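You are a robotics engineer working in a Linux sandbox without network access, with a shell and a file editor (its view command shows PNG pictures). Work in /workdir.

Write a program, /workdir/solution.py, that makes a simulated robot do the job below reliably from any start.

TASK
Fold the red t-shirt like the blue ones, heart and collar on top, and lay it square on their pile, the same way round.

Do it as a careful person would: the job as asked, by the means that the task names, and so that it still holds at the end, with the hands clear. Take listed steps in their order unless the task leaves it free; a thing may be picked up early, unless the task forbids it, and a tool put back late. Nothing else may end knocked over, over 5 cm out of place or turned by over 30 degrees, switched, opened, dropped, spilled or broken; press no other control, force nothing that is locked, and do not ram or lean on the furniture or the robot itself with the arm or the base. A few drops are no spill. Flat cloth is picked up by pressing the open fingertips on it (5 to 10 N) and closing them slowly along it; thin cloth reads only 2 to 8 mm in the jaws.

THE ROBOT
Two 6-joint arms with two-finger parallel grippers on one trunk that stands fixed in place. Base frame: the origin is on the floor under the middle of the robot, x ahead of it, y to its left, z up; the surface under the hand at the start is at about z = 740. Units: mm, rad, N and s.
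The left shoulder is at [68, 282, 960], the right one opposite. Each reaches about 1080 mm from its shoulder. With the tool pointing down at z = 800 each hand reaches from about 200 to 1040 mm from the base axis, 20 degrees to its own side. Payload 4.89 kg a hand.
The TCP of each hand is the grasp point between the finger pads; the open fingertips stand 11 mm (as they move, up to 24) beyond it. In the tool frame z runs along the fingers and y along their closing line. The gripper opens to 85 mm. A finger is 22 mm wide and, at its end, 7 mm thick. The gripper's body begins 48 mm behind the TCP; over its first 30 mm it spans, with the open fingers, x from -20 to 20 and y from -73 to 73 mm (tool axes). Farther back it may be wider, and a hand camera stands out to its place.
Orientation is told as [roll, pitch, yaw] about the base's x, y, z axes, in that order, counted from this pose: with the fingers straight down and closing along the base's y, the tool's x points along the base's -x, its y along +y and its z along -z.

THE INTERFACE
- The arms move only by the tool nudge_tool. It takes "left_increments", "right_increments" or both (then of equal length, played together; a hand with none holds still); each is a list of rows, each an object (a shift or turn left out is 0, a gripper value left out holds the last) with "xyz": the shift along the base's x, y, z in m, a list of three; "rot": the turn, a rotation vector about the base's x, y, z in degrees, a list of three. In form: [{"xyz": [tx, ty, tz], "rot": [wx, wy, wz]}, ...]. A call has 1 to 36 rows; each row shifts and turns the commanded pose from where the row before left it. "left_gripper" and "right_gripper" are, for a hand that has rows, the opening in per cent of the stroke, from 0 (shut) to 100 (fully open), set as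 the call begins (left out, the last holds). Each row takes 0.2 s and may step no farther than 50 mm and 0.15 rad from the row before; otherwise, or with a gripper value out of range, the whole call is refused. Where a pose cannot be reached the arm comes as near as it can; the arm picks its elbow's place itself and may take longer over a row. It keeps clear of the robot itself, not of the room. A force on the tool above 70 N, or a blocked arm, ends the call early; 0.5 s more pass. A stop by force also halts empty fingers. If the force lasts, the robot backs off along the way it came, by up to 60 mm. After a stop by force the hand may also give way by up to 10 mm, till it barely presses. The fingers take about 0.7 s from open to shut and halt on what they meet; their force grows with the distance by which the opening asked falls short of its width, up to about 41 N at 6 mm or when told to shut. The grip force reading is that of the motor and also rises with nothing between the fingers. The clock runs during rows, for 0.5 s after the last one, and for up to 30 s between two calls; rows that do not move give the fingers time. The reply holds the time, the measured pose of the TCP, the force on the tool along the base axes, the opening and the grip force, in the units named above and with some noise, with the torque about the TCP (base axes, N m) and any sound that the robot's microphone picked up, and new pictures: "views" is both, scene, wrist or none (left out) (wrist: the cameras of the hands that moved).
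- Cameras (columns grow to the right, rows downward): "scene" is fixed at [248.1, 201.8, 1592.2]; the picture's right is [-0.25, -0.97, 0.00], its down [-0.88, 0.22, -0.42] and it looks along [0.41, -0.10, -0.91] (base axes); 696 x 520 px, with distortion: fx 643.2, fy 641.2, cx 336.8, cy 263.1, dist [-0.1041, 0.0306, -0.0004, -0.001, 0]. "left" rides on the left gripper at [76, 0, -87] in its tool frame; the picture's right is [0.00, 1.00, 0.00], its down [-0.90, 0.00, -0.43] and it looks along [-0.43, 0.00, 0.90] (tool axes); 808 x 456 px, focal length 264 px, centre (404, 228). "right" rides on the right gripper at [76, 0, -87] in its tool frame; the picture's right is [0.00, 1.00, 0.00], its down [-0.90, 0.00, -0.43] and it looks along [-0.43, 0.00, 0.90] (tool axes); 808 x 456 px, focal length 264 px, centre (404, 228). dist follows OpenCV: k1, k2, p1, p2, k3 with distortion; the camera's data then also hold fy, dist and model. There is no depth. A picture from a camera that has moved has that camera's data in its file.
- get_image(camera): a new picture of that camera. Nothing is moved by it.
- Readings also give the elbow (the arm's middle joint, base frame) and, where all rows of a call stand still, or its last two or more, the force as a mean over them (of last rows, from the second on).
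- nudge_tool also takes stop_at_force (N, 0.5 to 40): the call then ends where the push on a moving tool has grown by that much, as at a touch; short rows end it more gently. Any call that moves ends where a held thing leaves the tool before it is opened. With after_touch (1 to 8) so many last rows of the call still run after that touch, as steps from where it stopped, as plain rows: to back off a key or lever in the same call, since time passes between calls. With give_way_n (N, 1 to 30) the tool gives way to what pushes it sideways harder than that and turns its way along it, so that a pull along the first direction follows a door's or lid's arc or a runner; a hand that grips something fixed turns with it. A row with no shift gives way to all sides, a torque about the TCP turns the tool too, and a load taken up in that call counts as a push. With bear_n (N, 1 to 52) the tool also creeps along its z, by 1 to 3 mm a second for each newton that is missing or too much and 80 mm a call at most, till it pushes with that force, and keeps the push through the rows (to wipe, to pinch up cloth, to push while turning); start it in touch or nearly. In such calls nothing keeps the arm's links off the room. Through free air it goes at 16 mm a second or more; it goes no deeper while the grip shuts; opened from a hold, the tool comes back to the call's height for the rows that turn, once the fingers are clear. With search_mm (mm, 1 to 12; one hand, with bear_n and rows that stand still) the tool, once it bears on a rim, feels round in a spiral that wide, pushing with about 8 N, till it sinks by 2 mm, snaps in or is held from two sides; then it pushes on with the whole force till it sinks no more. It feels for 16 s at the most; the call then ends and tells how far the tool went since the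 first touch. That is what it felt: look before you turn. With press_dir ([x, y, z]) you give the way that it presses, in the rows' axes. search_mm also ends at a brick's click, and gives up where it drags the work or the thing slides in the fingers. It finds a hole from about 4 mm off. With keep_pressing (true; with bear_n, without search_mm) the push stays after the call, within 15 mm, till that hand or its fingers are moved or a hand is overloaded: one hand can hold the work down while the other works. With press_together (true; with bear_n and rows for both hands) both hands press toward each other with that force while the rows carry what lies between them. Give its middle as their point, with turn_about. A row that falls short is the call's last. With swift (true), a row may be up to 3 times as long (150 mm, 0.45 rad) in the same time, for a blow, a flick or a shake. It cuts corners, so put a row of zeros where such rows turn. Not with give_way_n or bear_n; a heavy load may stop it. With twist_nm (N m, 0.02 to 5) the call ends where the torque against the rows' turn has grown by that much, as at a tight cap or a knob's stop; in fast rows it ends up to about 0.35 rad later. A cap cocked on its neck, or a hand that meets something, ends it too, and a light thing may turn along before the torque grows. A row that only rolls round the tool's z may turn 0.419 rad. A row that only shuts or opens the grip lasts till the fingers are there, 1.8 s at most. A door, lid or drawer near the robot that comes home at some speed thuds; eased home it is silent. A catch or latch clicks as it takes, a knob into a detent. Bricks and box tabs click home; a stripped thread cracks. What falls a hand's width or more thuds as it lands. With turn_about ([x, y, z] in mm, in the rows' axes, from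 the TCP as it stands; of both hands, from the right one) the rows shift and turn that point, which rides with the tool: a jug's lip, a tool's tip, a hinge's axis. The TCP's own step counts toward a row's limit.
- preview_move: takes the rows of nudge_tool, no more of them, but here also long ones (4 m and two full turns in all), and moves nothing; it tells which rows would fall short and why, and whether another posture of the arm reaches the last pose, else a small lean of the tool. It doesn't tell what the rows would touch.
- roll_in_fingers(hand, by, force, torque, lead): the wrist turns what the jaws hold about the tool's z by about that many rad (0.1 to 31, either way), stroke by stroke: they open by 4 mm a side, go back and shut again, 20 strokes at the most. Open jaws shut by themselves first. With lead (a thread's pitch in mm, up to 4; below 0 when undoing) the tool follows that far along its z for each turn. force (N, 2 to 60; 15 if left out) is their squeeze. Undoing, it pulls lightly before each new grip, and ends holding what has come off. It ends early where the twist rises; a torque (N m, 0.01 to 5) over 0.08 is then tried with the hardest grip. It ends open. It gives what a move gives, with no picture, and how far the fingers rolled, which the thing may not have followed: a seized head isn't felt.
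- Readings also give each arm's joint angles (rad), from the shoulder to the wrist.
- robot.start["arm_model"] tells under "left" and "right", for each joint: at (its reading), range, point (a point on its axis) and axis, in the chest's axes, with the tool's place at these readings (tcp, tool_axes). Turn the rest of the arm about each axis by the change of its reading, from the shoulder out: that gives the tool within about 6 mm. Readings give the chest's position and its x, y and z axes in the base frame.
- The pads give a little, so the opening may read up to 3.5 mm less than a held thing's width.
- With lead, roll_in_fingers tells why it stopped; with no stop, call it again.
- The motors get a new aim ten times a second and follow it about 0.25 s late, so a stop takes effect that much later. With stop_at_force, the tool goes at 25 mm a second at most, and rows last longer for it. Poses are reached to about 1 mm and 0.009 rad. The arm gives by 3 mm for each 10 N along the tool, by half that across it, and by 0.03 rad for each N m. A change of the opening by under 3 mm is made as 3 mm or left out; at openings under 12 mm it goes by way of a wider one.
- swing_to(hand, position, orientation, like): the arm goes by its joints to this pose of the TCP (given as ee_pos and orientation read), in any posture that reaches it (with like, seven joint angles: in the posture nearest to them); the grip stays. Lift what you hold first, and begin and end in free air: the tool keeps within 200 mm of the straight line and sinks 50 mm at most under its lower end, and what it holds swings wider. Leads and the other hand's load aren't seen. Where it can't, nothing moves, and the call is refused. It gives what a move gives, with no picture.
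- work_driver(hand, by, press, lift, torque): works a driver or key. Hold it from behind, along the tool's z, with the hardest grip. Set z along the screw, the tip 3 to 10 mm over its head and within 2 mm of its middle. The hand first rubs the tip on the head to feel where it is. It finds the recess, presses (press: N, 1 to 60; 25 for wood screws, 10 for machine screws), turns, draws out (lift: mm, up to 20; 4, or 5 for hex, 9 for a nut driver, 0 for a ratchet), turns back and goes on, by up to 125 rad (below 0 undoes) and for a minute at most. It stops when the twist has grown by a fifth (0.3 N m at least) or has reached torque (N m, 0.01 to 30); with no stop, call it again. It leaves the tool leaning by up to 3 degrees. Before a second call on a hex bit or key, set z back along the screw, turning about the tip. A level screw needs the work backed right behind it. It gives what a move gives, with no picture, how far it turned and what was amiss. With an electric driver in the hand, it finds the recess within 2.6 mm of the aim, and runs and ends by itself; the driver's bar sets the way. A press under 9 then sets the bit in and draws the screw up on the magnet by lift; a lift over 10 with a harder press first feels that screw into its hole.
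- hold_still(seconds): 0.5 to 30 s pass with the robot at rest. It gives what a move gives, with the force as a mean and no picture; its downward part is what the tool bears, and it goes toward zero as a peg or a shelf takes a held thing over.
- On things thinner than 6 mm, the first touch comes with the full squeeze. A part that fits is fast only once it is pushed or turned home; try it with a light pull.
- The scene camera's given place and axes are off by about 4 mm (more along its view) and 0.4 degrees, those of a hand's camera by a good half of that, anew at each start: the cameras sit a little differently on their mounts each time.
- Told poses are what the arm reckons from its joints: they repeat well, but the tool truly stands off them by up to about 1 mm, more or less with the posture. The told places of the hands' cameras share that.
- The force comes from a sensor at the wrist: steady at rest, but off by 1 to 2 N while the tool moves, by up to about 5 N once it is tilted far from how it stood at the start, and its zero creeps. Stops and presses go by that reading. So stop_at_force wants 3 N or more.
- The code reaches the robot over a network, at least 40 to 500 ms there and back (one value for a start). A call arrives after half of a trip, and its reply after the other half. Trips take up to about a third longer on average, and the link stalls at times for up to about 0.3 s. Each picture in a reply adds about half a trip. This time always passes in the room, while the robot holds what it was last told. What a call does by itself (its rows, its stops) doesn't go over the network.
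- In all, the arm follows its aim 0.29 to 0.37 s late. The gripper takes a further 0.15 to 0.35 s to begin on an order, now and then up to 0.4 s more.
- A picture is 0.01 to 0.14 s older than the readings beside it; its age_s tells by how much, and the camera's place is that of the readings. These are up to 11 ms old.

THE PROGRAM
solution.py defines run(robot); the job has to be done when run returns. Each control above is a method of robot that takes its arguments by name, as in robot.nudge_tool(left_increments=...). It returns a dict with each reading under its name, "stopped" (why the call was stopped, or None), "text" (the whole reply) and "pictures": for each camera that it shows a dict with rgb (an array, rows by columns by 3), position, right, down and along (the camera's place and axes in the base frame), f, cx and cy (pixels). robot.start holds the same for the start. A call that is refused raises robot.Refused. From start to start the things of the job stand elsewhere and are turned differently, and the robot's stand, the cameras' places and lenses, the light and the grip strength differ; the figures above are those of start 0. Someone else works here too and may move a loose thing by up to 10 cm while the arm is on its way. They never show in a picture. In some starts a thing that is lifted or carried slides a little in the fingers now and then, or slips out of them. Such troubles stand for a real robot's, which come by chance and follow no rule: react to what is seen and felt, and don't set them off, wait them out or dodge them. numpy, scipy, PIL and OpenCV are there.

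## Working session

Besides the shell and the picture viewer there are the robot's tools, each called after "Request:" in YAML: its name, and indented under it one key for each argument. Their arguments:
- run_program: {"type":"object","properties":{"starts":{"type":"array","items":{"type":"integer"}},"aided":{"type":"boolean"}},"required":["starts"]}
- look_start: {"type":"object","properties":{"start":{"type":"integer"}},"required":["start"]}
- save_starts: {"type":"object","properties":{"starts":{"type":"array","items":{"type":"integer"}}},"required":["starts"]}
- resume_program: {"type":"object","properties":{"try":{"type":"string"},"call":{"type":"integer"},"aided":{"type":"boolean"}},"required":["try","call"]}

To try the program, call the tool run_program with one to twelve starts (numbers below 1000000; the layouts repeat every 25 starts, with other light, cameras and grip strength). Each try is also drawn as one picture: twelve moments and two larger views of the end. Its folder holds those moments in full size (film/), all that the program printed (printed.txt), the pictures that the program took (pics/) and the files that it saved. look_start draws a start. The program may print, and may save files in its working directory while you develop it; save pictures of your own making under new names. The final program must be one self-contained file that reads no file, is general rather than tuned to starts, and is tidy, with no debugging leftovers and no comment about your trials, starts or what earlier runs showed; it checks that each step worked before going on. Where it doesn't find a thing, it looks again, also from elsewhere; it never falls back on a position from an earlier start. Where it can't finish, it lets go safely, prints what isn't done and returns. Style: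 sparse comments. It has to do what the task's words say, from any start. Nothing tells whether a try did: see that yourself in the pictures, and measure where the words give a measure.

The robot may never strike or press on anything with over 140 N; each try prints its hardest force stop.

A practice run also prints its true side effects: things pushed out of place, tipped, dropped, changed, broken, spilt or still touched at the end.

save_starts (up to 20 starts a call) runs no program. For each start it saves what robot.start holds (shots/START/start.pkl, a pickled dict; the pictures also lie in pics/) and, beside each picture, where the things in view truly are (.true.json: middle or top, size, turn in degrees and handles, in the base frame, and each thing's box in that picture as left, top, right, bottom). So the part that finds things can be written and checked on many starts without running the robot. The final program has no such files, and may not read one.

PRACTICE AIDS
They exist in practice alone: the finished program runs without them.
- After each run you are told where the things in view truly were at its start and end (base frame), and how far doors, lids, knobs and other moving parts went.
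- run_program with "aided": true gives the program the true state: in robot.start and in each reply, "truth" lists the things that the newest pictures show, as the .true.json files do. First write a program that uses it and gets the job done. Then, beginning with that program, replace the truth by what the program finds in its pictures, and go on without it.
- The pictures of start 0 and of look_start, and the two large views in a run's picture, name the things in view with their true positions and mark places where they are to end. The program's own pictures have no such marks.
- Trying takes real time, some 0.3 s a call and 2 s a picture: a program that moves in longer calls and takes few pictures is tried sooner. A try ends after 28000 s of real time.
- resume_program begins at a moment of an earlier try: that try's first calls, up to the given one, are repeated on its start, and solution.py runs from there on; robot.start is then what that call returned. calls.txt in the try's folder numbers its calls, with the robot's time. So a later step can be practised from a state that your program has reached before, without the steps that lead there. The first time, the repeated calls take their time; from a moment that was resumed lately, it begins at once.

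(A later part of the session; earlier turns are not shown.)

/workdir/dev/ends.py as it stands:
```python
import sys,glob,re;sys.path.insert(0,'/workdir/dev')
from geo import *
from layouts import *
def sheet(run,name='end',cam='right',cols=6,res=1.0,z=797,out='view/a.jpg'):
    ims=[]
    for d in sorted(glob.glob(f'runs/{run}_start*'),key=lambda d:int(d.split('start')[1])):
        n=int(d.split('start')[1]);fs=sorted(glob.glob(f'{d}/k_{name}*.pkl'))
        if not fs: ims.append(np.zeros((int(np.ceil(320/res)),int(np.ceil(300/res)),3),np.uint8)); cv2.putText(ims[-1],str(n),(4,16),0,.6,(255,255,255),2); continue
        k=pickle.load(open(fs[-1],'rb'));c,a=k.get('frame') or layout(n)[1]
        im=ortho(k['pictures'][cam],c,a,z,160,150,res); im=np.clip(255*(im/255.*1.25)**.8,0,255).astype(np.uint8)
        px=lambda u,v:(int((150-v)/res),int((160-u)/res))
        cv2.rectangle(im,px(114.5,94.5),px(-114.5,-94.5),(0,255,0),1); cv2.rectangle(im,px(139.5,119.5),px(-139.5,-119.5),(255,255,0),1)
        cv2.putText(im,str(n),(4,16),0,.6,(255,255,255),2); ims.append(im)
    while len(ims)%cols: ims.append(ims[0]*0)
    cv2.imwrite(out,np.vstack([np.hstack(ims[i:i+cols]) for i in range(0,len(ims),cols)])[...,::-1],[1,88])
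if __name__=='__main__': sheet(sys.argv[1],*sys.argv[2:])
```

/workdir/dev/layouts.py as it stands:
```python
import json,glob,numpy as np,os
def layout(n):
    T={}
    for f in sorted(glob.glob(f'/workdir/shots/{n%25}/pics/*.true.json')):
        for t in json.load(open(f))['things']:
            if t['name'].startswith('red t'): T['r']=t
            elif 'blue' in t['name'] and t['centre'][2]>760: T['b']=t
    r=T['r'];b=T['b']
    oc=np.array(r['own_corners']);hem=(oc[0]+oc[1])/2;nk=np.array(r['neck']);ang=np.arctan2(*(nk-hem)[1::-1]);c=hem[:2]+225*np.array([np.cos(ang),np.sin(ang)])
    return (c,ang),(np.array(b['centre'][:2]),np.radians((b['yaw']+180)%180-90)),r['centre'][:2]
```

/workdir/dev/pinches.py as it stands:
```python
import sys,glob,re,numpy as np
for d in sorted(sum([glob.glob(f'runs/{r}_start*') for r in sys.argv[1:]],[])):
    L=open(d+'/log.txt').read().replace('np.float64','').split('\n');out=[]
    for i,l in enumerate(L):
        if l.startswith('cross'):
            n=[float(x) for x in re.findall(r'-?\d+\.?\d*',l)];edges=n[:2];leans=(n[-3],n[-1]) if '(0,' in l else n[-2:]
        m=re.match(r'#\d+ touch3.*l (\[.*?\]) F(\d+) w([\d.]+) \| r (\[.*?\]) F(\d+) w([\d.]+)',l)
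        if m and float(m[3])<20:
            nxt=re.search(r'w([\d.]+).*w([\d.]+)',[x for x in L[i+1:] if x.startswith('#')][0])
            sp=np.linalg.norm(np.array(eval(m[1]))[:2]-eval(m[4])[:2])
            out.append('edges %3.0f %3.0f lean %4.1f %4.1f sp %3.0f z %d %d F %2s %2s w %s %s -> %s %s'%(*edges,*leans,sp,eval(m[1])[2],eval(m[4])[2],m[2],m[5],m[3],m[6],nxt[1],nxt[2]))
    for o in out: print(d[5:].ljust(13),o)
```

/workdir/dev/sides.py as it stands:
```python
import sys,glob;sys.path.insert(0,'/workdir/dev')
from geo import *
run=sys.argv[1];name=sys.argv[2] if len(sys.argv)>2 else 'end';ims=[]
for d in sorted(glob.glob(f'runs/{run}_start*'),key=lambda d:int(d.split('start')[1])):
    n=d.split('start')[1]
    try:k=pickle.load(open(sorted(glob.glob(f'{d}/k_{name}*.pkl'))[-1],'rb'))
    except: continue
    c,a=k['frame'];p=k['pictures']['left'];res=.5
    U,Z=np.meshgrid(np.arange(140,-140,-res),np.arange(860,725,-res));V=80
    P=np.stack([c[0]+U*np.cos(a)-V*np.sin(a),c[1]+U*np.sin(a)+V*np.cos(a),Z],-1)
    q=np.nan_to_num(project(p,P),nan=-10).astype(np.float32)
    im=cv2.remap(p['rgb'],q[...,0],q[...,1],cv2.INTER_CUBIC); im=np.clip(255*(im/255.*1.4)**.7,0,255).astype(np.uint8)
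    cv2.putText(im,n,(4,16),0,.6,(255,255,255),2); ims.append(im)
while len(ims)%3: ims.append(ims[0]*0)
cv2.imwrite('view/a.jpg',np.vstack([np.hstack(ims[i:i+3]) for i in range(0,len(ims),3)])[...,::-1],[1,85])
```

Request:
run_program:
  starts: [75,80,87,92,78,91,93,85,77,97,86,88]
  aided: true

```text
start 75: the program ran to its end; ended at 115 s after 45 calls; force stops 0; side effects: none; picture: runs/012_start75/film.png
truly, at the start (base frame, mm): red t-shirt middle [652.0, 110.0, 742.0], its own corners (two of the hem, then the upper outer ends) [[443.0, 304.0, 742.0], [402.0, -26.0, 742.0], [735.0, -154.0, 743.0], [797.0, 347.0, 743.0]], the middle of its top edge [853.0, 85.0, 742.0], 100% lying open; folded blue t-shirt middle [472.0, -299.0, 771.0], turned -90.0 degrees; folded blue t-shirt middle [482.0, -296.0, 750.0], turned -92.0 degrees
truly, at the end (base frame, mm): red t-shirt middle [452.0, -296.0, 797.0], its own corners (two of the hem, then the upper outer ends) [[557.0, -260.0, 792.0], [545.0, -312.0, 800.0], [491.0, -235.0, 809.0], [501.0, -283.0, 789.0]], the middle of its top edge [561.0, -305.0, 789.0], 26% lying open; folded blue t-shirt middle [472.0, -299.0, 771.0], turned -90.0 degrees; folded blue t-shirt middle [482.0, -296.0, 750.0], turned -92.0 degrees
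The shirt is folded and lies on the pile.
0 {} corners [[-109, 89], [-117, -86], [85, -92], [83, 88]] neck [89, -6] hem [[85, 39], [73, -13]] top 817.0 797.0

start 80: the program ran to its end; ended at 116 s after 45 calls; force stops 0; side effects: none; picture: runs/012_start80/film.png
truly, at the start (base frame, mm): red t-shirt middle [678.0, 67.0, 742.0], its own corners (two of the hem, then the upper outer ends) [[455.0, 245.0, 742.0], [438.0, -88.0, 742.0], [780.0, -191.0, 743.0], [805.0, 313.0, 743.0]], the middle of its top edge [881.0, 56.0, 742.0], 100% lying open; folded blue t-shirt middle [574.0, -333.0, 771.0], turned -91.0 degrees; folded blue t-shirt middle [584.0, -331.0, 750.0], turned -93.0 degrees
truly, at the end (base frame, mm): red t-shirt middle [552.0, -331.0, 797.0], its own corners (two of the hem, then the upper outer ends) [[655.0, -298.0, 784.0], [656.0, -377.0, 789.0], [594.0, -274.0, 811.0], [601.0, -332.0, 799.0]], the middle of its top edge [659.0, -337.0, 783.0], 26% lying open; folded blue t-shirt middle [574.0, -333.0, 771.0], turned -91.0 degrees; folded blue t-shirt middle [584.0, -331.0, 750.0], turned -93.0 degrees
The shirt is folded and lies on the pile.
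5 {} corners [[-111, 87], [-109, -86], [87, -89], [82, 83]] neck [85, -3] hem [[80, 36], [83, -43]] top 818.0 797.0

start 87: the program ran to its end; ended at 110 s after 46 calls; force stops 0; side effects: none; picture: runs/012_start87/film.png
truly, at the start (base frame, mm): red t-shirt middle [641.0, 95.0, 742.0], its own corners (two of the hem, then the upper outer ends) [[382.0, 214.0, 742.0], [446.0, -113.0, 742.0], [803.0, -130.0, 743.0], [705.0, 365.0, 743.0]], the middle of its top edge [840.0, 135.0, 742.0], 100% lying open; folded blue t-shirt middle [507.0, -355.0, 771.0], turned -93.0 degrees; folded blue t-shirt middle [517.0, -354.0, 750.0], turned -95.0 degrees
truly, at the end (base frame, mm): red t-shirt middle [482.0, -354.0, 797.0], its own corners (two of the hem, then the upper outer ends) [[581.0, -330.0, 793.0], [559.0, -360.0, 789.0], [533.0, -307.0, 805.0], [513.0, -362.0, 804.0]], the middle of its top edge [592.0, -363.0, 783.0], 26% lying open; folded blue t-shirt middle [507.0, -355.0, 771.0], turned -93.0 degrees; folded blue t-shirt middle [517.0, -354.0, 750.0], turned -95.0 degrees
The shirt is folded and lies on the pile.
12 {'g': 72} corners [[-117, -82], [82, -95], [90, 74], [-112, 88]] neck [85, -4] hem [[73, 29], [52, -2]] top 822.0 797.0

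start 92: the program ran to its end; ended at 111 s after 45 calls; force stops 0; side effects: none; picture: runs/012_start92/film.png
truly, at the start (base frame, mm): red t-shirt middle [700.0, -63.0, 742.0], its own corners (two of the hem, then the upper outer ends) [[459.0, 88.0, 742.0], [480.0, -244.0, 742.0], [831.0, -308.0, 743.0], [798.0, 196.0, 743.0]], the middle of its top edge [903.0, -51.0, 742.0], 100% lying open; folded blue t-shirt middle [593.0, -377.0, 771.0], turned -90.0 degrees; folded blue t-shirt middle [603.0, -374.0, 750.0], turned -93.0 degrees; broken wheel middle [638.0, 680.0, 748.0], turned 90.0 degrees
truly, at the end (base frame, mm): red t-shirt middle [571.0, -377.0, 797.0], its own corners (two of the hem, then the upper outer ends) [[671.0, -339.0, 791.0], [668.0, -409.0, 787.0], [610.0, -318.0, 806.0], [607.0, -376.0, 789.0]], the middle of its top edge [681.0, -384.0, 783.0], 27% lying open; folded blue t-shirt middle [593.0, -377.0, 771.0], turned -90.0 degrees; folded blue t-shirt middle [603.0, -374.0, 750.0], turned -93.0 degrees
The shirt is folded and lies on the pile.
17 {'g': 72} corners [[-112, 88], [-116, -88], [86, -94], [89, 80]] neck [88, -7] hem [[78, 38], [75, -32]] top 817.0 797.0

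start 78: the program ran to its end; ended at 107 s after 45 calls; force stops 0; side effects: none; picture: runs/012_start78/film.png
truly, at the start (base frame, mm): red t-shirt middle [624.0, -9.0, 742.0], its own corners (two of the hem, then the upper outer ends) [[396.0, 161.0, 742.0], [390.0, -172.0, 742.0], [734.0, -263.0, 743.0], [743.0, 241.0, 743.0]], the middle of its top edge [827.0, -13.0, 742.0], 100% lying open; folded blue t-shirt middle [557.0, -456.0, 771.0], turned -99.0 degrees; folded blue t-shirt middle [566.0, -460.0, 750.0], turned -101.0 degrees
truly, at the end (base frame, mm): red t-shirt middle [539.0, -452.0, 796.0], its own corners (two of the hem, then the upper outer ends) [[660.0, -400.0, 788.0], [628.0, -531.0, 792.0], [590.0, -400.0, 797.0], [578.0, -462.0, 801.0]], the middle of its top edge [645.0, -472.0, 783.0], 27% lying open; folded blue t-shirt middle [557.0, -456.0, 771.0], turned -99.0 degrees; folded blue t-shirt middle [566.0, -460.0, 750.0], turned -101.0 degrees
The shirt is folded and lies on the pile.
3 {} corners [[-114, -81], [90, -88], [85, 94], [-113, 79]] neck [89, -2] hem [[93, 71], [82, -63]] top 824.0 796.0

start 91: the program ran to its end; ended at 127 s after 45 calls; force stops 0; side effects: none; picture: runs/012_start91/film.png
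truly, at the start (base frame, mm): red t-shirt middle [628.0, -27.0, 742.0], its own corners (two of the hem, then the upper outer ends) [[384.0, 122.0, 742.0], [410.0, -210.0, 742.0], [762.0, -269.0, 743.0], [723.0, 234.0, 743.0]], the middle of its top edge [830.0, -11.0, 742.0], 100% lying open; folded blue t-shirt middle [577.0, -437.0, 771.0], turned -95.0 degrees; folded blue t-shirt middle [587.0, -438.0, 750.0], turned -98.0 degrees
truly, at the end (base frame, mm): red t-shirt middle [550.0, -435.0, 796.0], its own corners (two of the hem, then the upper outer ends) [[659.0, -416.0, 792.0], [612.0, -455.0, 802.0], [598.0, -371.0, 803.0], [573.0, -453.0, 798.0]], the middle of its top edge [656.0, -452.0, 783.0], 27% lying open; folded blue t-shirt middle [577.0, -437.0, 771.0], turned -95.0 degrees; folded blue t-shirt middle [587.0, -438.0, 750.0], turned -98.0 degrees
The shirt is folded and lies on the pile.
16 {'g': 72} corners [[-127, -85], [83, -81], [77, 90], [-120, 80]] neck [80, -8] hem [[80, 28], [36, -15]] top 819.0 796.0

start 93: the program ran to its end; ended at 127 s after 46 calls; force stops 0; side effects: none; picture: runs/012_start93/film.png
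truly, at the start (base frame, mm): red t-shirt middle [597.0, 115.0, 742.0], its own corners (two of the hem, then the upper outer ends) [[345.0, 249.0, 742.0], [390.0, -81.0, 742.0], [744.0, -120.0, 743.0], [677.0, 380.0, 743.0]], the middle of its top edge [798.0, 142.0, 742.0], 100% lying open; folded blue t-shirt middle [491.0, -332.0, 771.0], turned -85.0 degrees; folded blue t-shirt middle [503.0, -324.0, 750.0], turned -87.0 degrees
truly, at the end (base frame, mm): red t-shirt middle [469.0, -333.0, 795.0], its own corners (two of the hem, then the upper outer ends) [[568.0, -273.0, 787.0], [577.0, -358.0, 788.0], [497.0, -269.0, 800.0], [525.0, -325.0, 791.0]], the middle of its top edge [581.0, -337.0, 786.0], 27% lying open; folded blue t-shirt middle [491.0, -332.0, 771.0], turned -85.0 degrees; folded blue t-shirt middle [503.0, -324.0, 750.0], turned -87.0 degrees
The shirt is folded and lies on the pile.
18 {'u': 170} corners [[-119, 76], [-119, -86], [78, -100], [83, 84]] neck [89, -13] hem [[82, 52], [83, -33]] top 819.0 795.0

start 85: the program ran to its end; ended at 107 s after 45 calls; force stops 0; side effects: none; picture: runs/012_start85/film.png
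truly, at the start (base frame, mm): red t-shirt middle [651.0, 3.0, 742.0], its own corners (two of the hem, then the upper outer ends) [[398.0, 135.0, 742.0], [445.0, -194.0, 742.0], [800.0, -230.0, 743.0], [729.0, 269.0, 743.0]], the middle of its top edge [852.0, 32.0, 742.0], 100% lying open; folded blue t-shirt middle [540.0, -465.0, 771.0], turned -100.0 degrees; folded blue t-shirt middle [550.0, -468.0, 750.0], turned -103.0 degrees
truly, at the end (base frame, mm): red t-shirt middle [511.0, -462.0, 795.0], its own corners (two of the hem, then the upper outer ends) [[624.0, -444.0, 793.0], [603.0, -515.0, 792.0], [555.0, -417.0, 800.0], [538.0, -460.0, 806.0]], the middle of its top edge [618.0, -485.0, 789.0], 27% lying open; folded blue t-shirt middle [540.0, -465.0, 771.0], turned -100.0 degrees; folded blue t-shirt middle [550.0, -468.0, 750.0], turned -103.0 degrees
The shirt is folded and lies on the pile.
10 {'u': 170, 'g': 72} corners [[-123, -87], [75, -94], [71, 91], [-123, 82]] neck [80, -6] hem [[79, 35], [71, -38]] top 816.0 795.0

start 77: the program ran to its end; ended at 121 s after 45 calls; force stops 0; side effects: none; picture: runs/012_start77/film.png
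truly, at the start (base frame, mm): red t-shirt middle [596.0, 158.0, 742.0], its own corners (two of the hem, then the upper outer ends) [[339.0, 281.0, 742.0], [398.0, -47.0, 742.0], [754.0, -70.0, 743.0], [664.0, 427.0, 743.0]], the middle of its top edge [796.0, 194.0, 742.0], 100% lying open; folded blue t-shirt middle [579.0, -353.0, 771.0], turned -63.0 degrees; folded blue t-shirt middle [586.0, -348.0, 750.0], turned -65.0 degrees
truly, at the end (base frame, mm): red t-shirt middle [560.0, -358.0, 796.0], its own corners (two of the hem, then the upper outer ends) [[628.0, -267.0, 788.0], [655.0, -349.0, 790.0], [574.0, -287.0, 803.0], [604.0, -347.0, 786.0]], the middle of its top edge [656.0, -309.0, 783.0], 26% lying open; folded blue t-shirt middle [579.0, -353.0, 771.0], turned -63.0 degrees; folded blue t-shirt middle [586.0, -348.0, 750.0], turned -65.0 degrees
The shirt is folded and lies on the pile.
2 {'u': 138} corners [[-118, 79], [-112, -78], [85, -89], [84, 92]] neck [89, 4] hem [[83, 54], [70, -31]] top 817.0 796.0

start 97: the program ran to its end; ended at 104 s after 45 calls; force stops 0; side effects: none; picture: runs/012_start97/film.png
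truly, at the start (base frame, mm): red t-shirt middle [659.0, -38.0, 742.0], its own corners (two of the hem, then the upper outer ends) [[441.0, 147.0, 742.0], [415.0, -185.0, 742.0], [754.0, -298.0, 743.0], [793.0, 205.0, 743.0]], the middle of its top edge [861.0, -53.0, 742.0], 100% lying open; folded blue t-shirt middle [556.0, -442.0, 771.0], turned -74.0 degrees; folded blue t-shirt middle [566.0, -430.0, 750.0], turned -76.0 degrees
truly, at the end (base frame, mm): red t-shirt middle [530.0, -447.0, 795.0], its own corners (two of the hem, then the upper outer ends) [[621.0, -403.0, 788.0], [623.0, -445.0, 789.0], [552.0, -387.0, 795.0], [546.0, -412.0, 806.0]], the middle of its top edge [636.0, -416.0, 783.0], 26% lying open; folded blue t-shirt middle [556.0, -442.0, 771.0], turned -74.0 degrees; folded blue t-shirt middle [566.0, -430.0, 750.0], turned -76.0 degrees
The shirt is folded and lies on the pile.
22 {'u': 138, 'g': 72} corners [[-119, 86], [-120, -82], [84, -85], [83, 83]] neck [84, 3] hem [[73, 20], [64, -21]] top 816.0 795.0

start 86: the program ran to its end; ended at 151 s after 57 calls; force stops 0; side effects: none; picture: runs/012_start86/film.png
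truly, at the start (base frame, mm): red t-shirt middle [673.0, -36.0, 742.0], its own corners (two of the hem, then the upper outer ends) [[434.0, 120.0, 742.0], [449.0, -213.0, 742.0], [799.0, -283.0, 743.0], [777.0, 221.0, 743.0]], the middle of its top edge [876.0, -28.0, 742.0], 100% lying open; folded blue t-shirt middle [646.0, -564.0, 771.0], turned -72.0 degrees; folded blue t-shirt middle [655.0, -554.0, 750.0], turned -74.0 degrees
truly, at the end (base frame, mm): red t-shirt middle [623.0, -564.0, 796.0], its own corners (two of the hem, then the upper outer ends) [[702.0, -466.0, 790.0], [734.0, -569.0, 787.0], [634.0, -498.0, 805.0], [655.0, -516.0, 789.0]], the middle of its top edge [729.0, -532.0, 783.0], 27% lying open; folded blue t-shirt middle [642.0, -557.0, 771.0], turned -69.0 degrees; folded blue t-shirt middle [653.0, -556.0, 750.0], turned -71.0 degrees
The shirt is folded and lies on the pile.
11 {} corners [[-112, 87], [-116, -88], [88, -96], [85, 85]] neck [90, -8] hem [[89, 63], [82, -44]] top 817.0 796.0

start 88: the program ran to its end; ended at 141 s after 57 calls; force stops 0; side effects: none; picture: runs/012_start88/film.png
truly, at the start (base frame, mm): red t-shirt middle [686.0, 30.0, 742.0], its own corners (two of the hem, then the upper outer ends) [[412.0, 111.0, 742.0], [522.0, -203.0, 742.0], [877.0, -170.0, 743.0], [711.0, 306.0, 743.0]], the middle of its top edge [877.0, 97.0, 742.0], 100% lying open; folded blue t-shirt middle [718.0, -439.0, 771.0], turned -118.0 degrees; folded blue t-shirt middle [727.0, -436.0, 750.0], turned -121.0 degrees
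truly, at the end (base frame, mm): red t-shirt middle [691.0, -422.0, 795.0], its own corners (two of the hem, then the upper outer ends) [[796.0, -432.0, 788.0], [770.0, -498.0, 789.0], [751.0, -380.0, 801.0], [739.0, -441.0, 787.0]], the middle of its top edge [790.0, -478.0, 784.0], 27% lying open; folded blue t-shirt middle [708.0, -432.0, 771.0], turned -115.0 degrees; folded blue t-shirt middle [716.0, -428.0, 750.0], turned -118.0 degrees
The shirt is folded and lies on the pile.
13 {} corners [[-114, -86], [86, -93], [90, 82], [-112, 84]] neck [94, -7] hem [[80, 37], [84, -34]] top 816.0 795.0
```

```bash
cd /workdir && cat src/c_eyes.py dev/consts_out.py dev/devlog.py | cut -c1-220
```

```text
# ---------------------------------------------------------------- seeing

OTHER, WOOD, RED, BLUE, CREAM = range(5)


class View:
    """A picture, its pixels sorted by colour against the colour of the table."""

    def __init__(self, picture):
        self.picture = picture
        self.place = np.array(picture['position'], float)
        self.axes = np.array([picture[k] for k in ('right', 'down', 'along')], float)
        self.matrix = np.array([[picture['f'], 0, picture['cx']],
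                                [0, picture.get('fy') or picture['f'], picture['cy']], [0, 0, 1]], float)
        dist = picture.get('dist')
        self.dist = np.zeros(5) if dist is None else np.array(dist, float)
        level = np.log(cv2.GaussianBlur(picture['rgb'][..., :3].astype(np.float32), (0, 0), 0.9) + 4)
        warm, cool, light = level[..., 0] - level[..., 1], level[..., 2] - level[..., 1], level[..., 1]
        wood = np.array([0.31, -0.49, 4.6])
        for width in (0.2, 0.12):
            near = np.hypot(warm - wood[0], cool - wood[1]) < width
            if near.mean() > 0.02:
                wood = np.array([np.median(channel[near]) for channel in (warm, cool, light)])
        warm, cool, light = warm - wood[0], cool - wood[1], light - wood[2]
        self.kinds = np.zeros(warm.shape, np.uint8)
        self.kinds[(warm < 0.1) & (warm > -0.35) & (cool > 0.13) & (cool < 0.45) & (light > -0.25)] = CREAM
        self.kinds[(warm > -0.12) & (warm < 0.4) & (cool < 0.13) & (cool > -0.4) & (light > -1.1)] = WOOD
        self.kinds[(warm > 0.22) & (warm + cool > 0.42)] = RED
        self.kinds[(cool - warm > 0.72) & (light < -0.3)] = BLUE
        self.kinds[self.enclosed()] = CREAM

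    def enclosed(self):
        """Pale patches with cloth round them: in the shade, a heart has the colour of the table."""
        pale = np.isin(self.kinds, (WOOD, CREAM))
        disc = cv2.getStructuringElement(cv2.MORPH_ELLIPSE, (15, 15))
        count, patches = cv2.connectedComponents(cv2.morphologyEx(pale.astype(np.uint8), cv2.MORPH_OPEN, disc))
        grown = cv2.dilate(patches.astype(np.float32), disc).astype(int)
        rim = (grown > 0) & (patches == 0)
        cloth = np.bincount(grown[rim], np.isin(self.kinds[rim], (RED, BLUE)), count)
        cloth[patches[[0, -1]]] = cloth[patches[:, [0, -1]]] = 0
        return (cloth > 0.6 * np.bincount(grown[rim], minlength=count))[grown] & pale

    def kinds_at(self, xy, height):
        """The kinds seen at places on a level plane."""
        rays = np.concatenate([xy, np.full(xy.shape[:-1] + (1,), TABLE + height)], axis=-1) - self.place
        x, y, z = np.moveaxis(rays @ self.axes.T, -1, 0)
        ahead = z > 0.4 * np.hypot(x, y)
        x, y = x / np.where(ahead, z, np.inf), y / np.where(ahead, z, np.inf)
        k1, k2, p1, p2, k3 = self.dist
        r2 = x * x + y * y
        gain = 1 + r2 * (k1 + r2 * (k2 + r2 * k3))
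        x, y = x * gain + 2 * p1 * x * y + p2 * (r2 + 2 * x * x), y * gain + p1 * (r2 + 2 * y * y) + 2 * p2 * x * y
        column = np.rint(self.matrix[0, 0] * x + self.matrix[0, 2]).astype(int)
        row = np.rint(self.matrix[1, 1] * y + self.matrix[1, 2]).astype(int)
        rows, columns = self.kinds.shape
        seen = ahead & (column >= 0) & (column < columns) & (row >= 0) & (row < rows)
        if self.dist.any():
            seen &= r2 < 1.0
        return np.where(seen, self.kinds[row.clip(0, rows - 1), column.clip(0, columns - 1)], OTHER)

    def border(self, inner, outer, height):
        """Places on a level plane at which the kind inner ends against one of the kinds outer."""
        inside = cv2.morphologyEx((self.kinds == inner).astype(np.uint8), cv2.MORPH_OPEN, np.ones((3, 3)))
        beside = cv2.blur(np.isin(self.kinds, outer).astype(np.float32), (11, 11)) > 0.15
        pixels = []
        for axis in (0, 1):
            row, column = np.nonzero((inside != np.roll(inside, -1, axis)) & beside)
            keep = (row < inside.shape[0] - 1) & (column < inside.shape[1] - 1)
            pixels.append(np.stack([column + 0.5 * axis, row + 0.5 * (1 - axis)], axis=1)[keep])
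        pixels = np.concatenate(pixels)
        if not len(pixels):
            return pixels
        flat = cv2.undistortPoints(pixels[:, None], self.matrix, self.dist)[:, 0]
        rays = np.c_[flat, np.ones(len(flat))] @ self.axes
        rays = rays[rays[:, 2] < -0.35 * np.linalg.norm(rays, axis=1)]
        return self.place[:2] + rays[:, :2] * ((TABLE + height - self.place[2]) / rays[:, 2:])


COLLAR = [(207, 0), (209, 25), (214, 42), (222, 54)]
OPEN_SIDE = COLLAR + [(208, 76), (172, 163), (120, 252), (111, 259), (22, 204), (36, 168), (-226, 166)]
FOLDED_SIDE = COLLAR + [(196, 83), (-227, 83)]
PACKET_SIDE = [(98, 0), (101, 28), (110, 48), (99, 62), (89, 89), (-95, 87), (-106, 78), (-111, 1)]
HEART = [(92, 0), (106, 15), (112, 35), (105, 56), (90, 67), (70, 68), (48, 58), (30, 41), (-10, 0.1)]
CELL = 8.0
STRAY = 2000.0
Match = namedtuple('Match', 'frame traced agreed spill')


def grid(u_range, v_range, step):
    return np.stack(np.meshgrid(np.arange(*u_range, step), np.arange(*v_range, step), indexing='ij'), axis=-1)


def loop(left, right):
    return np.concatenate([np.array(left, float), np.array(right[:0:-1], float) * (1, -1)])


def dotted(polygon):
    """Points 2 mm apart along a polygon, and its normals there."""
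    points, normals = [], []
    for start, end in zip(polygon, np.roll(polygon, -1, axis=0)):
        length = np.linalg.norm(end - start)
        count = int(length // 2) + 1
        points += list(np.linspace(start, end, count, endpoint=False))
        normals += [np.array([end[1] - start[1], start[0] - end[0]]) / length] * count
    return np.array(points), np.array(normals)


def depth_in(polygon, uv):
    corners = polygon.astype(np.float32)
    depths = [cv2.pointPolygonTest(corners, (float(u), float(v)), True) for u, v in uv.reshape(-1, 2)]
    return np.reshape(depths, uv.shape[:-1])


class Shape:
    """What a shirt looks like from above in one of its states."""

    def __init__(self, kind, left, right, edge_height, top_height, heart_shift=0.0):
        self.kind, self.heights = kind, (edge_height, top_height)
        self.polygons = loop(left, right), loop(HEART, HEART) + (heart_shift, 0)
        self.lines = [dotted(polygon) for polygon in self.polygons]
        self.radius = CELL * np.ceil(np.linalg.norm(self.polygons[0], axis=1).max() / CELL + 5)
        self.cells = grid(*[(-self.radius, self.radius + 1)] * 2, CELL)
        self.depth, self.heart_depth = (depth_in(polygon, self.cells) for polygon in self.polygons)

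    def search(self, views):
        """The likeliest place and direction anywhere on the table."""
        cells = grid((100, 1300), (-1100, 800), CELL)
        seen = np.array([view.kinds_at(cells, self.heights[1]) for view in views])
        cloth, cream, wood = ((seen == kind).any(axis=0).astype(np.float32) for kind in (self.kind, CREAM, WOOD))
        heart = (self.heart_depth > 0) & (self.depth > 0)
        around = (self.depth < 0) & (self.depth > -36)
        layers = [(cloth - wood, ((self.depth > 0) & ~heart) - 1.0 * around), (cream * (1 - wood) - cloth - wood, 1.0 * heart)]
        middle = (self.radius / CELL,) * 2
        best = (-np.inf,)
        for degrees in range(-180, 180, 6):
            turn = cv2.getRotationMatrix2D(middle, degrees, 1)
            score = sum(cv2.filter2D(found, -1, cv2.warpAffine(wanted.astype(np.float32), turn, wanted.shape),
                                     borderType=cv2.BORDER_CONSTANT) for found, wanted in layers)
            if score.max() > best[0]:
                best = (score.max(), Frame(cells.reshape(-1, 2)[score.argmax()], np.radians(degrees)))
        return best[1]

    def fit(self, views, frame):
        """Draws the outline and the heart onto the borders seen, and tells how well they agree."""
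        borders = [np.concatenate([view.border(self.kind, outer, height) for view in views])
                   for outer, height in zip(([WOOD, CREAM], [CREAM]), self.heights)]
        trees = [cKDTree(points) for points, _ in self.lines]
        for reach in (24, 24, 16, 16, 10, 10, 10, 8, 8):
            system, wanted = np.diag([1.0, 1.0, 1e4]), np.zeros(3)
            for found, tree, (points, normals) in zip(borders, trees, self.lines):
                uv = frame.uv(found)
                gap, index = tree.query(uv, distance_upper_bound=reach)
                uv, gap, index = uv[gap < reach], gap[gap < reach], index[gap < reach]
                crowd = np.bincount(index // 8, minlength=len(points))[index // 8]
                weight = (1 - (gap / reach) ** 2) ** 2 * 16 / np.maximum(crowd, 8)
                normal = normals[index]
                slope = np.c_[normal, uv[:, 0] * normal[:, 1] - uv[:, 1] * normal[:, 0]]
                system += (slope.T * weight) @ slope
                wanted += (slope.T * weight) @ ((uv - points[index]) * normal).sum(axis=1)
            frame = frame.moved(*np.linalg.solve(system, wanted))
        traced = np.concatenate([cKDTree(frame.uv(found)).query(points)[0] < 8
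                                 for found, (points, _) in zip(borders, self.lines)]).mean()
        seen = np.array([view.kinds_at(frame.xy(self.cells), self.heights[1]) for view in views])
        cloth, cream, wood = ((seen == kind).any(axis=0) for kind in (self.kind, CREAM, WOOD))
        body, heart = (self.depth > 10) & (self.heart_depth < -10), (self.depth > 10) & (self.heart_depth > 10)
        agreed = min((cloth & body).sum() / (1 + ((cloth | wood) & body).sum()),
                     ((cream & heart).sum() + 5) / (5 + ((cream | cloth | wood) & heart).sum()))
        spill = (cloth & ~wood & (self.depth < -15)).sum() * CELL ** 2
        return Match(frame, traced, agreed, spill)

    def find(self, views):
        return self.fit(views, self.search(views))


PILE_HEIGHT = 42.0
FLAT = Shape(RED, OPEN_SIDE, OPEN_SIDE, 2, 3)
HALF = Shape(RED, FOLDED_SIDE, OPEN_SIDE, 5, 8)
STRIP = Shape(RED, FOLDED_SIDE, FOLDED_SIDE, 8, 11)
PILE = Shape(BLUE, PACKET_SIDE, PACKET_SIDE, 31, PILE_HEIGHT, -109)
PACKET = Shape(RED, PACKET_SIDE, PACKET_SIDE, PILE_HEIGHT + 14, PILE_HEIGHT + 30, -100)


def recognised(match, traced=0.55):
    return match.traced > traced and match.agreed > 0.75


def shirt_state(views):
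    """The most folded shape that the shirt lies within, and its frame."""
    for shape in (STRIP, HALF, FLAT):
        match = shape.find(views)
        note('state', shape.heights, match.frame, match[1:])  #DEV
        if recognised(match) and (match.spill < STRAY or shape is FLAT):
            return shape, match.frame
    return None, match.frame


def strip_edges(views, frame):
    """The v of each edge of the strip at its middle, as seen by the hand on that side."""
    edges = {}
    for hand, view in zip(HANDS, views):
        u, v = frame.uv(view.border(RED, [WOOD, CREAM], STRIP.heights[0])).T
        near = (abs(u) < 50) & (abs(v - 87 * SIDE[hand]) < 20)
        edges[hand] = np.median(v[near]) if near.sum() > 20 else 85.0 * SIDE[hand]
    return edges


CENTRES = {0: (652.0, 110.0), 1: (735.0, 93.0), 2: (596.0, 158.0), 3: (624.0, -9.0), 4: (647.0, 22.0), 5: (678.0, 67.0), 6: (688.0, 82.0), 7: (697.0, 113.0), 8: (640.0, 96.0), 9: (666.0, -76.0), 10: (651.0, 3.0), 11: (67
PILES = {0: (472.0, -299.0, 0), 1: (714.0, -356.0, -8), 2: (579.0, -353.0, 27), 3: (557.0, -456.0, -9), 4: (553.0, -452.0, 17), 5: (574.0, -333.0, -1), 6: (658.0, -320.0, -13), 7: (684.0, -352.0, 22), 8: (688.0, -343.0, 
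import time, pickle
T0 = time.time()
NCALL = [0]
TAG = ['start']
LOG = open('log.txt', 'w')
def note(*a):
    print(*[np.round(x, 2).tolist() if isinstance(x, (float, tuple, np.ndarray)) else x for x in a], file=LOG, flush=True)
def log(arms, r):
    NCALL[0] += 1
    s = arms.state
    extra = [l.replace('hand out of reach, approached as far as the arm can', 'SHORT') for l in r['text'].split('\n') if any(k in l for k in ('reach', 'short', 'sound', 'thud', 'meet'))]
    note('#%d %s t=%.1f/%.0f %s' % (NCALL[0], TAG[0], r['t'], time.time() - T0, r['stopped'] or ''),
          *['| %s %s F%.0f w%.1f' % (h[0], np.round(s[h + '_ee_pos']).astype(int).tolist(), np.linalg.norm(s[h + '_contact_force']), s[h + '_grip_width']) for h in HANDS], *extra)
    if r.get('truth') and r.get('pictures'): arms.truth = r['truth']
def tag(t): TAG[0] = t
def keep(arms, pics, **more):
    pickle.dump({'pictures': pics, 'truth': getattr(arms, 'truth', []), 'poses': {h: (arms.state[h + '_ee_pos'], arms.state[h + '_orientation']) for h in HANDS}, **more}, open('k_%s_%03d.pkl' % (TAG[0], NCALL[0]), 'wb'))
```

```bash
cd /workdir && python dev/ends.py 012 final && cp view/a.jpg view/b.jpg && python dev/sides.py 012 final && python dev/pinches.py 012; grep -h -E "packet|pile check" runs/012_*/log.txt
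```

```text
012_start75   edges  90 -84 lean 23.5 16.0 sp  92 z 770 770 F 11 16 w 6.5 6.8 -> 6.5 6.5
012_start77   edges  84 -84 lean 26.0 16.0 sp  88 z 770 769 F 10 16 w 5.2 7.6 -> 5.2 6.8
012_start78   edges  84 -84 lean 23.5 16.0 sp  91 z 770 769 F 13 16 w 6.8 6.5 -> 6.5 6.5
012_start80   edges  87 -85 lean 23.5 16.0 sp  92 z 770 769 F  9 17 w 6.1 6.8 -> 6.1 6.5
012_start85   edges  91 -88 lean 23.5 16.0 sp  95 z 770 770 F  9 13 w 7.5 6.8 -> 7.2 6.4
012_start86   edges  96 -83 lean 23.5 16.0 sp  95 z 770 769 F  9 12 w 6.0 7.2 -> 5.5 6.8
012_start87   edges  92 -87 lean 23.5 16.0 sp  95 z 769 769 F  9 13 w 6.8 6.5 -> 6.5 5.9
012_start88   edges  95 -82 lean 23.5 16.0 sp  94 z 770 769 F  9 13 w 7.6 7.6 -> 7.6 7.2
012_start91   edges  86 -83 lean 23.5 16.0 sp  90 z 770 770 F 11 16 w 7.6 8.0 -> 7.2 7.2
012_start92   edges  95 -84 lean 23.5 16.0 sp  95 z 770 770 F  9 11 w 6.6 6.3 -> 6.6 5.9
012_start93   edges  89 -84 lean 23.5 16.0 sp  90 z 770 769 F 11 15 w 6.5 6.8 -> 5.9 6.8
012_start97   edges  83 -85 lean 26.0 16.0 sp  88 z 770 770 F 10 12 w 7.6 8.0 -> 7.1 7.1
pile check 6.07 [0.74, 1.0, 128.0]
packet [-10.34, -0.26] -1.32 [0.86, 0.93, 0.0]
pile check 3.22 [0.84, 0.98, 0.0]
packet [-10.54, 0.69] -0.4 [0.94, 1.0, 0.0]
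pile check 2.86 [0.87, 1.0, 0.0]
packet [-10.37, -2.1] -3.09 [0.87, 1.0, 0.0]
pile check 4.44 [0.75, 0.99, 0.0]
packet [-13.7, -1.19] -0.69 [0.89, 1.0, 0.0]
pile check 6.06 [0.87, 1.0, 0.0]
packet [-18.11, -2.63] -0.45 [0.9, 1.0, 0.0]
pile check 8.7 [0.83, 1.0, 0.0]
packet [-10.86, -0.98] -1.12 [0.89, 0.99, 0.0]
packet [-11.14, 6.48] -2.59 [0.88, 0.98, 0.0]
pile check 3.55 [0.67, 1.0, 0.0]
packet [-13.31, -4.15] -1.66 [0.95, 1.0, 0.0]
pile check 4.47 [0.85, 1.0, 0.0]
packet [-11.58, -1.53] -0.96 [0.92, 0.99, 0.0]
packet [-17.93, -1.0] -0.47 [0.92, 0.99, 0.0]
pile check 3.56 [0.75, 1.0, 0.0]
packet [-16.66, -1.24] 1.69 [0.87, 1.0, 0.0]
pile check 4.87 [0.74, 1.0, 0.0]
packet [-11.95, -4.17] -1.28 [0.88, 0.98, 0.0]
pile check 3.51 [0.86, 1.0, 384.0]
packet [-11.99, -5.19] -3.8 [0.88, 1.0, 0.0]
pile check 3.02 [0.74, 0.99, 0.0]
packet [-17.45, -0.2] -0.74 [0.88, 1.0, 0.0]
```

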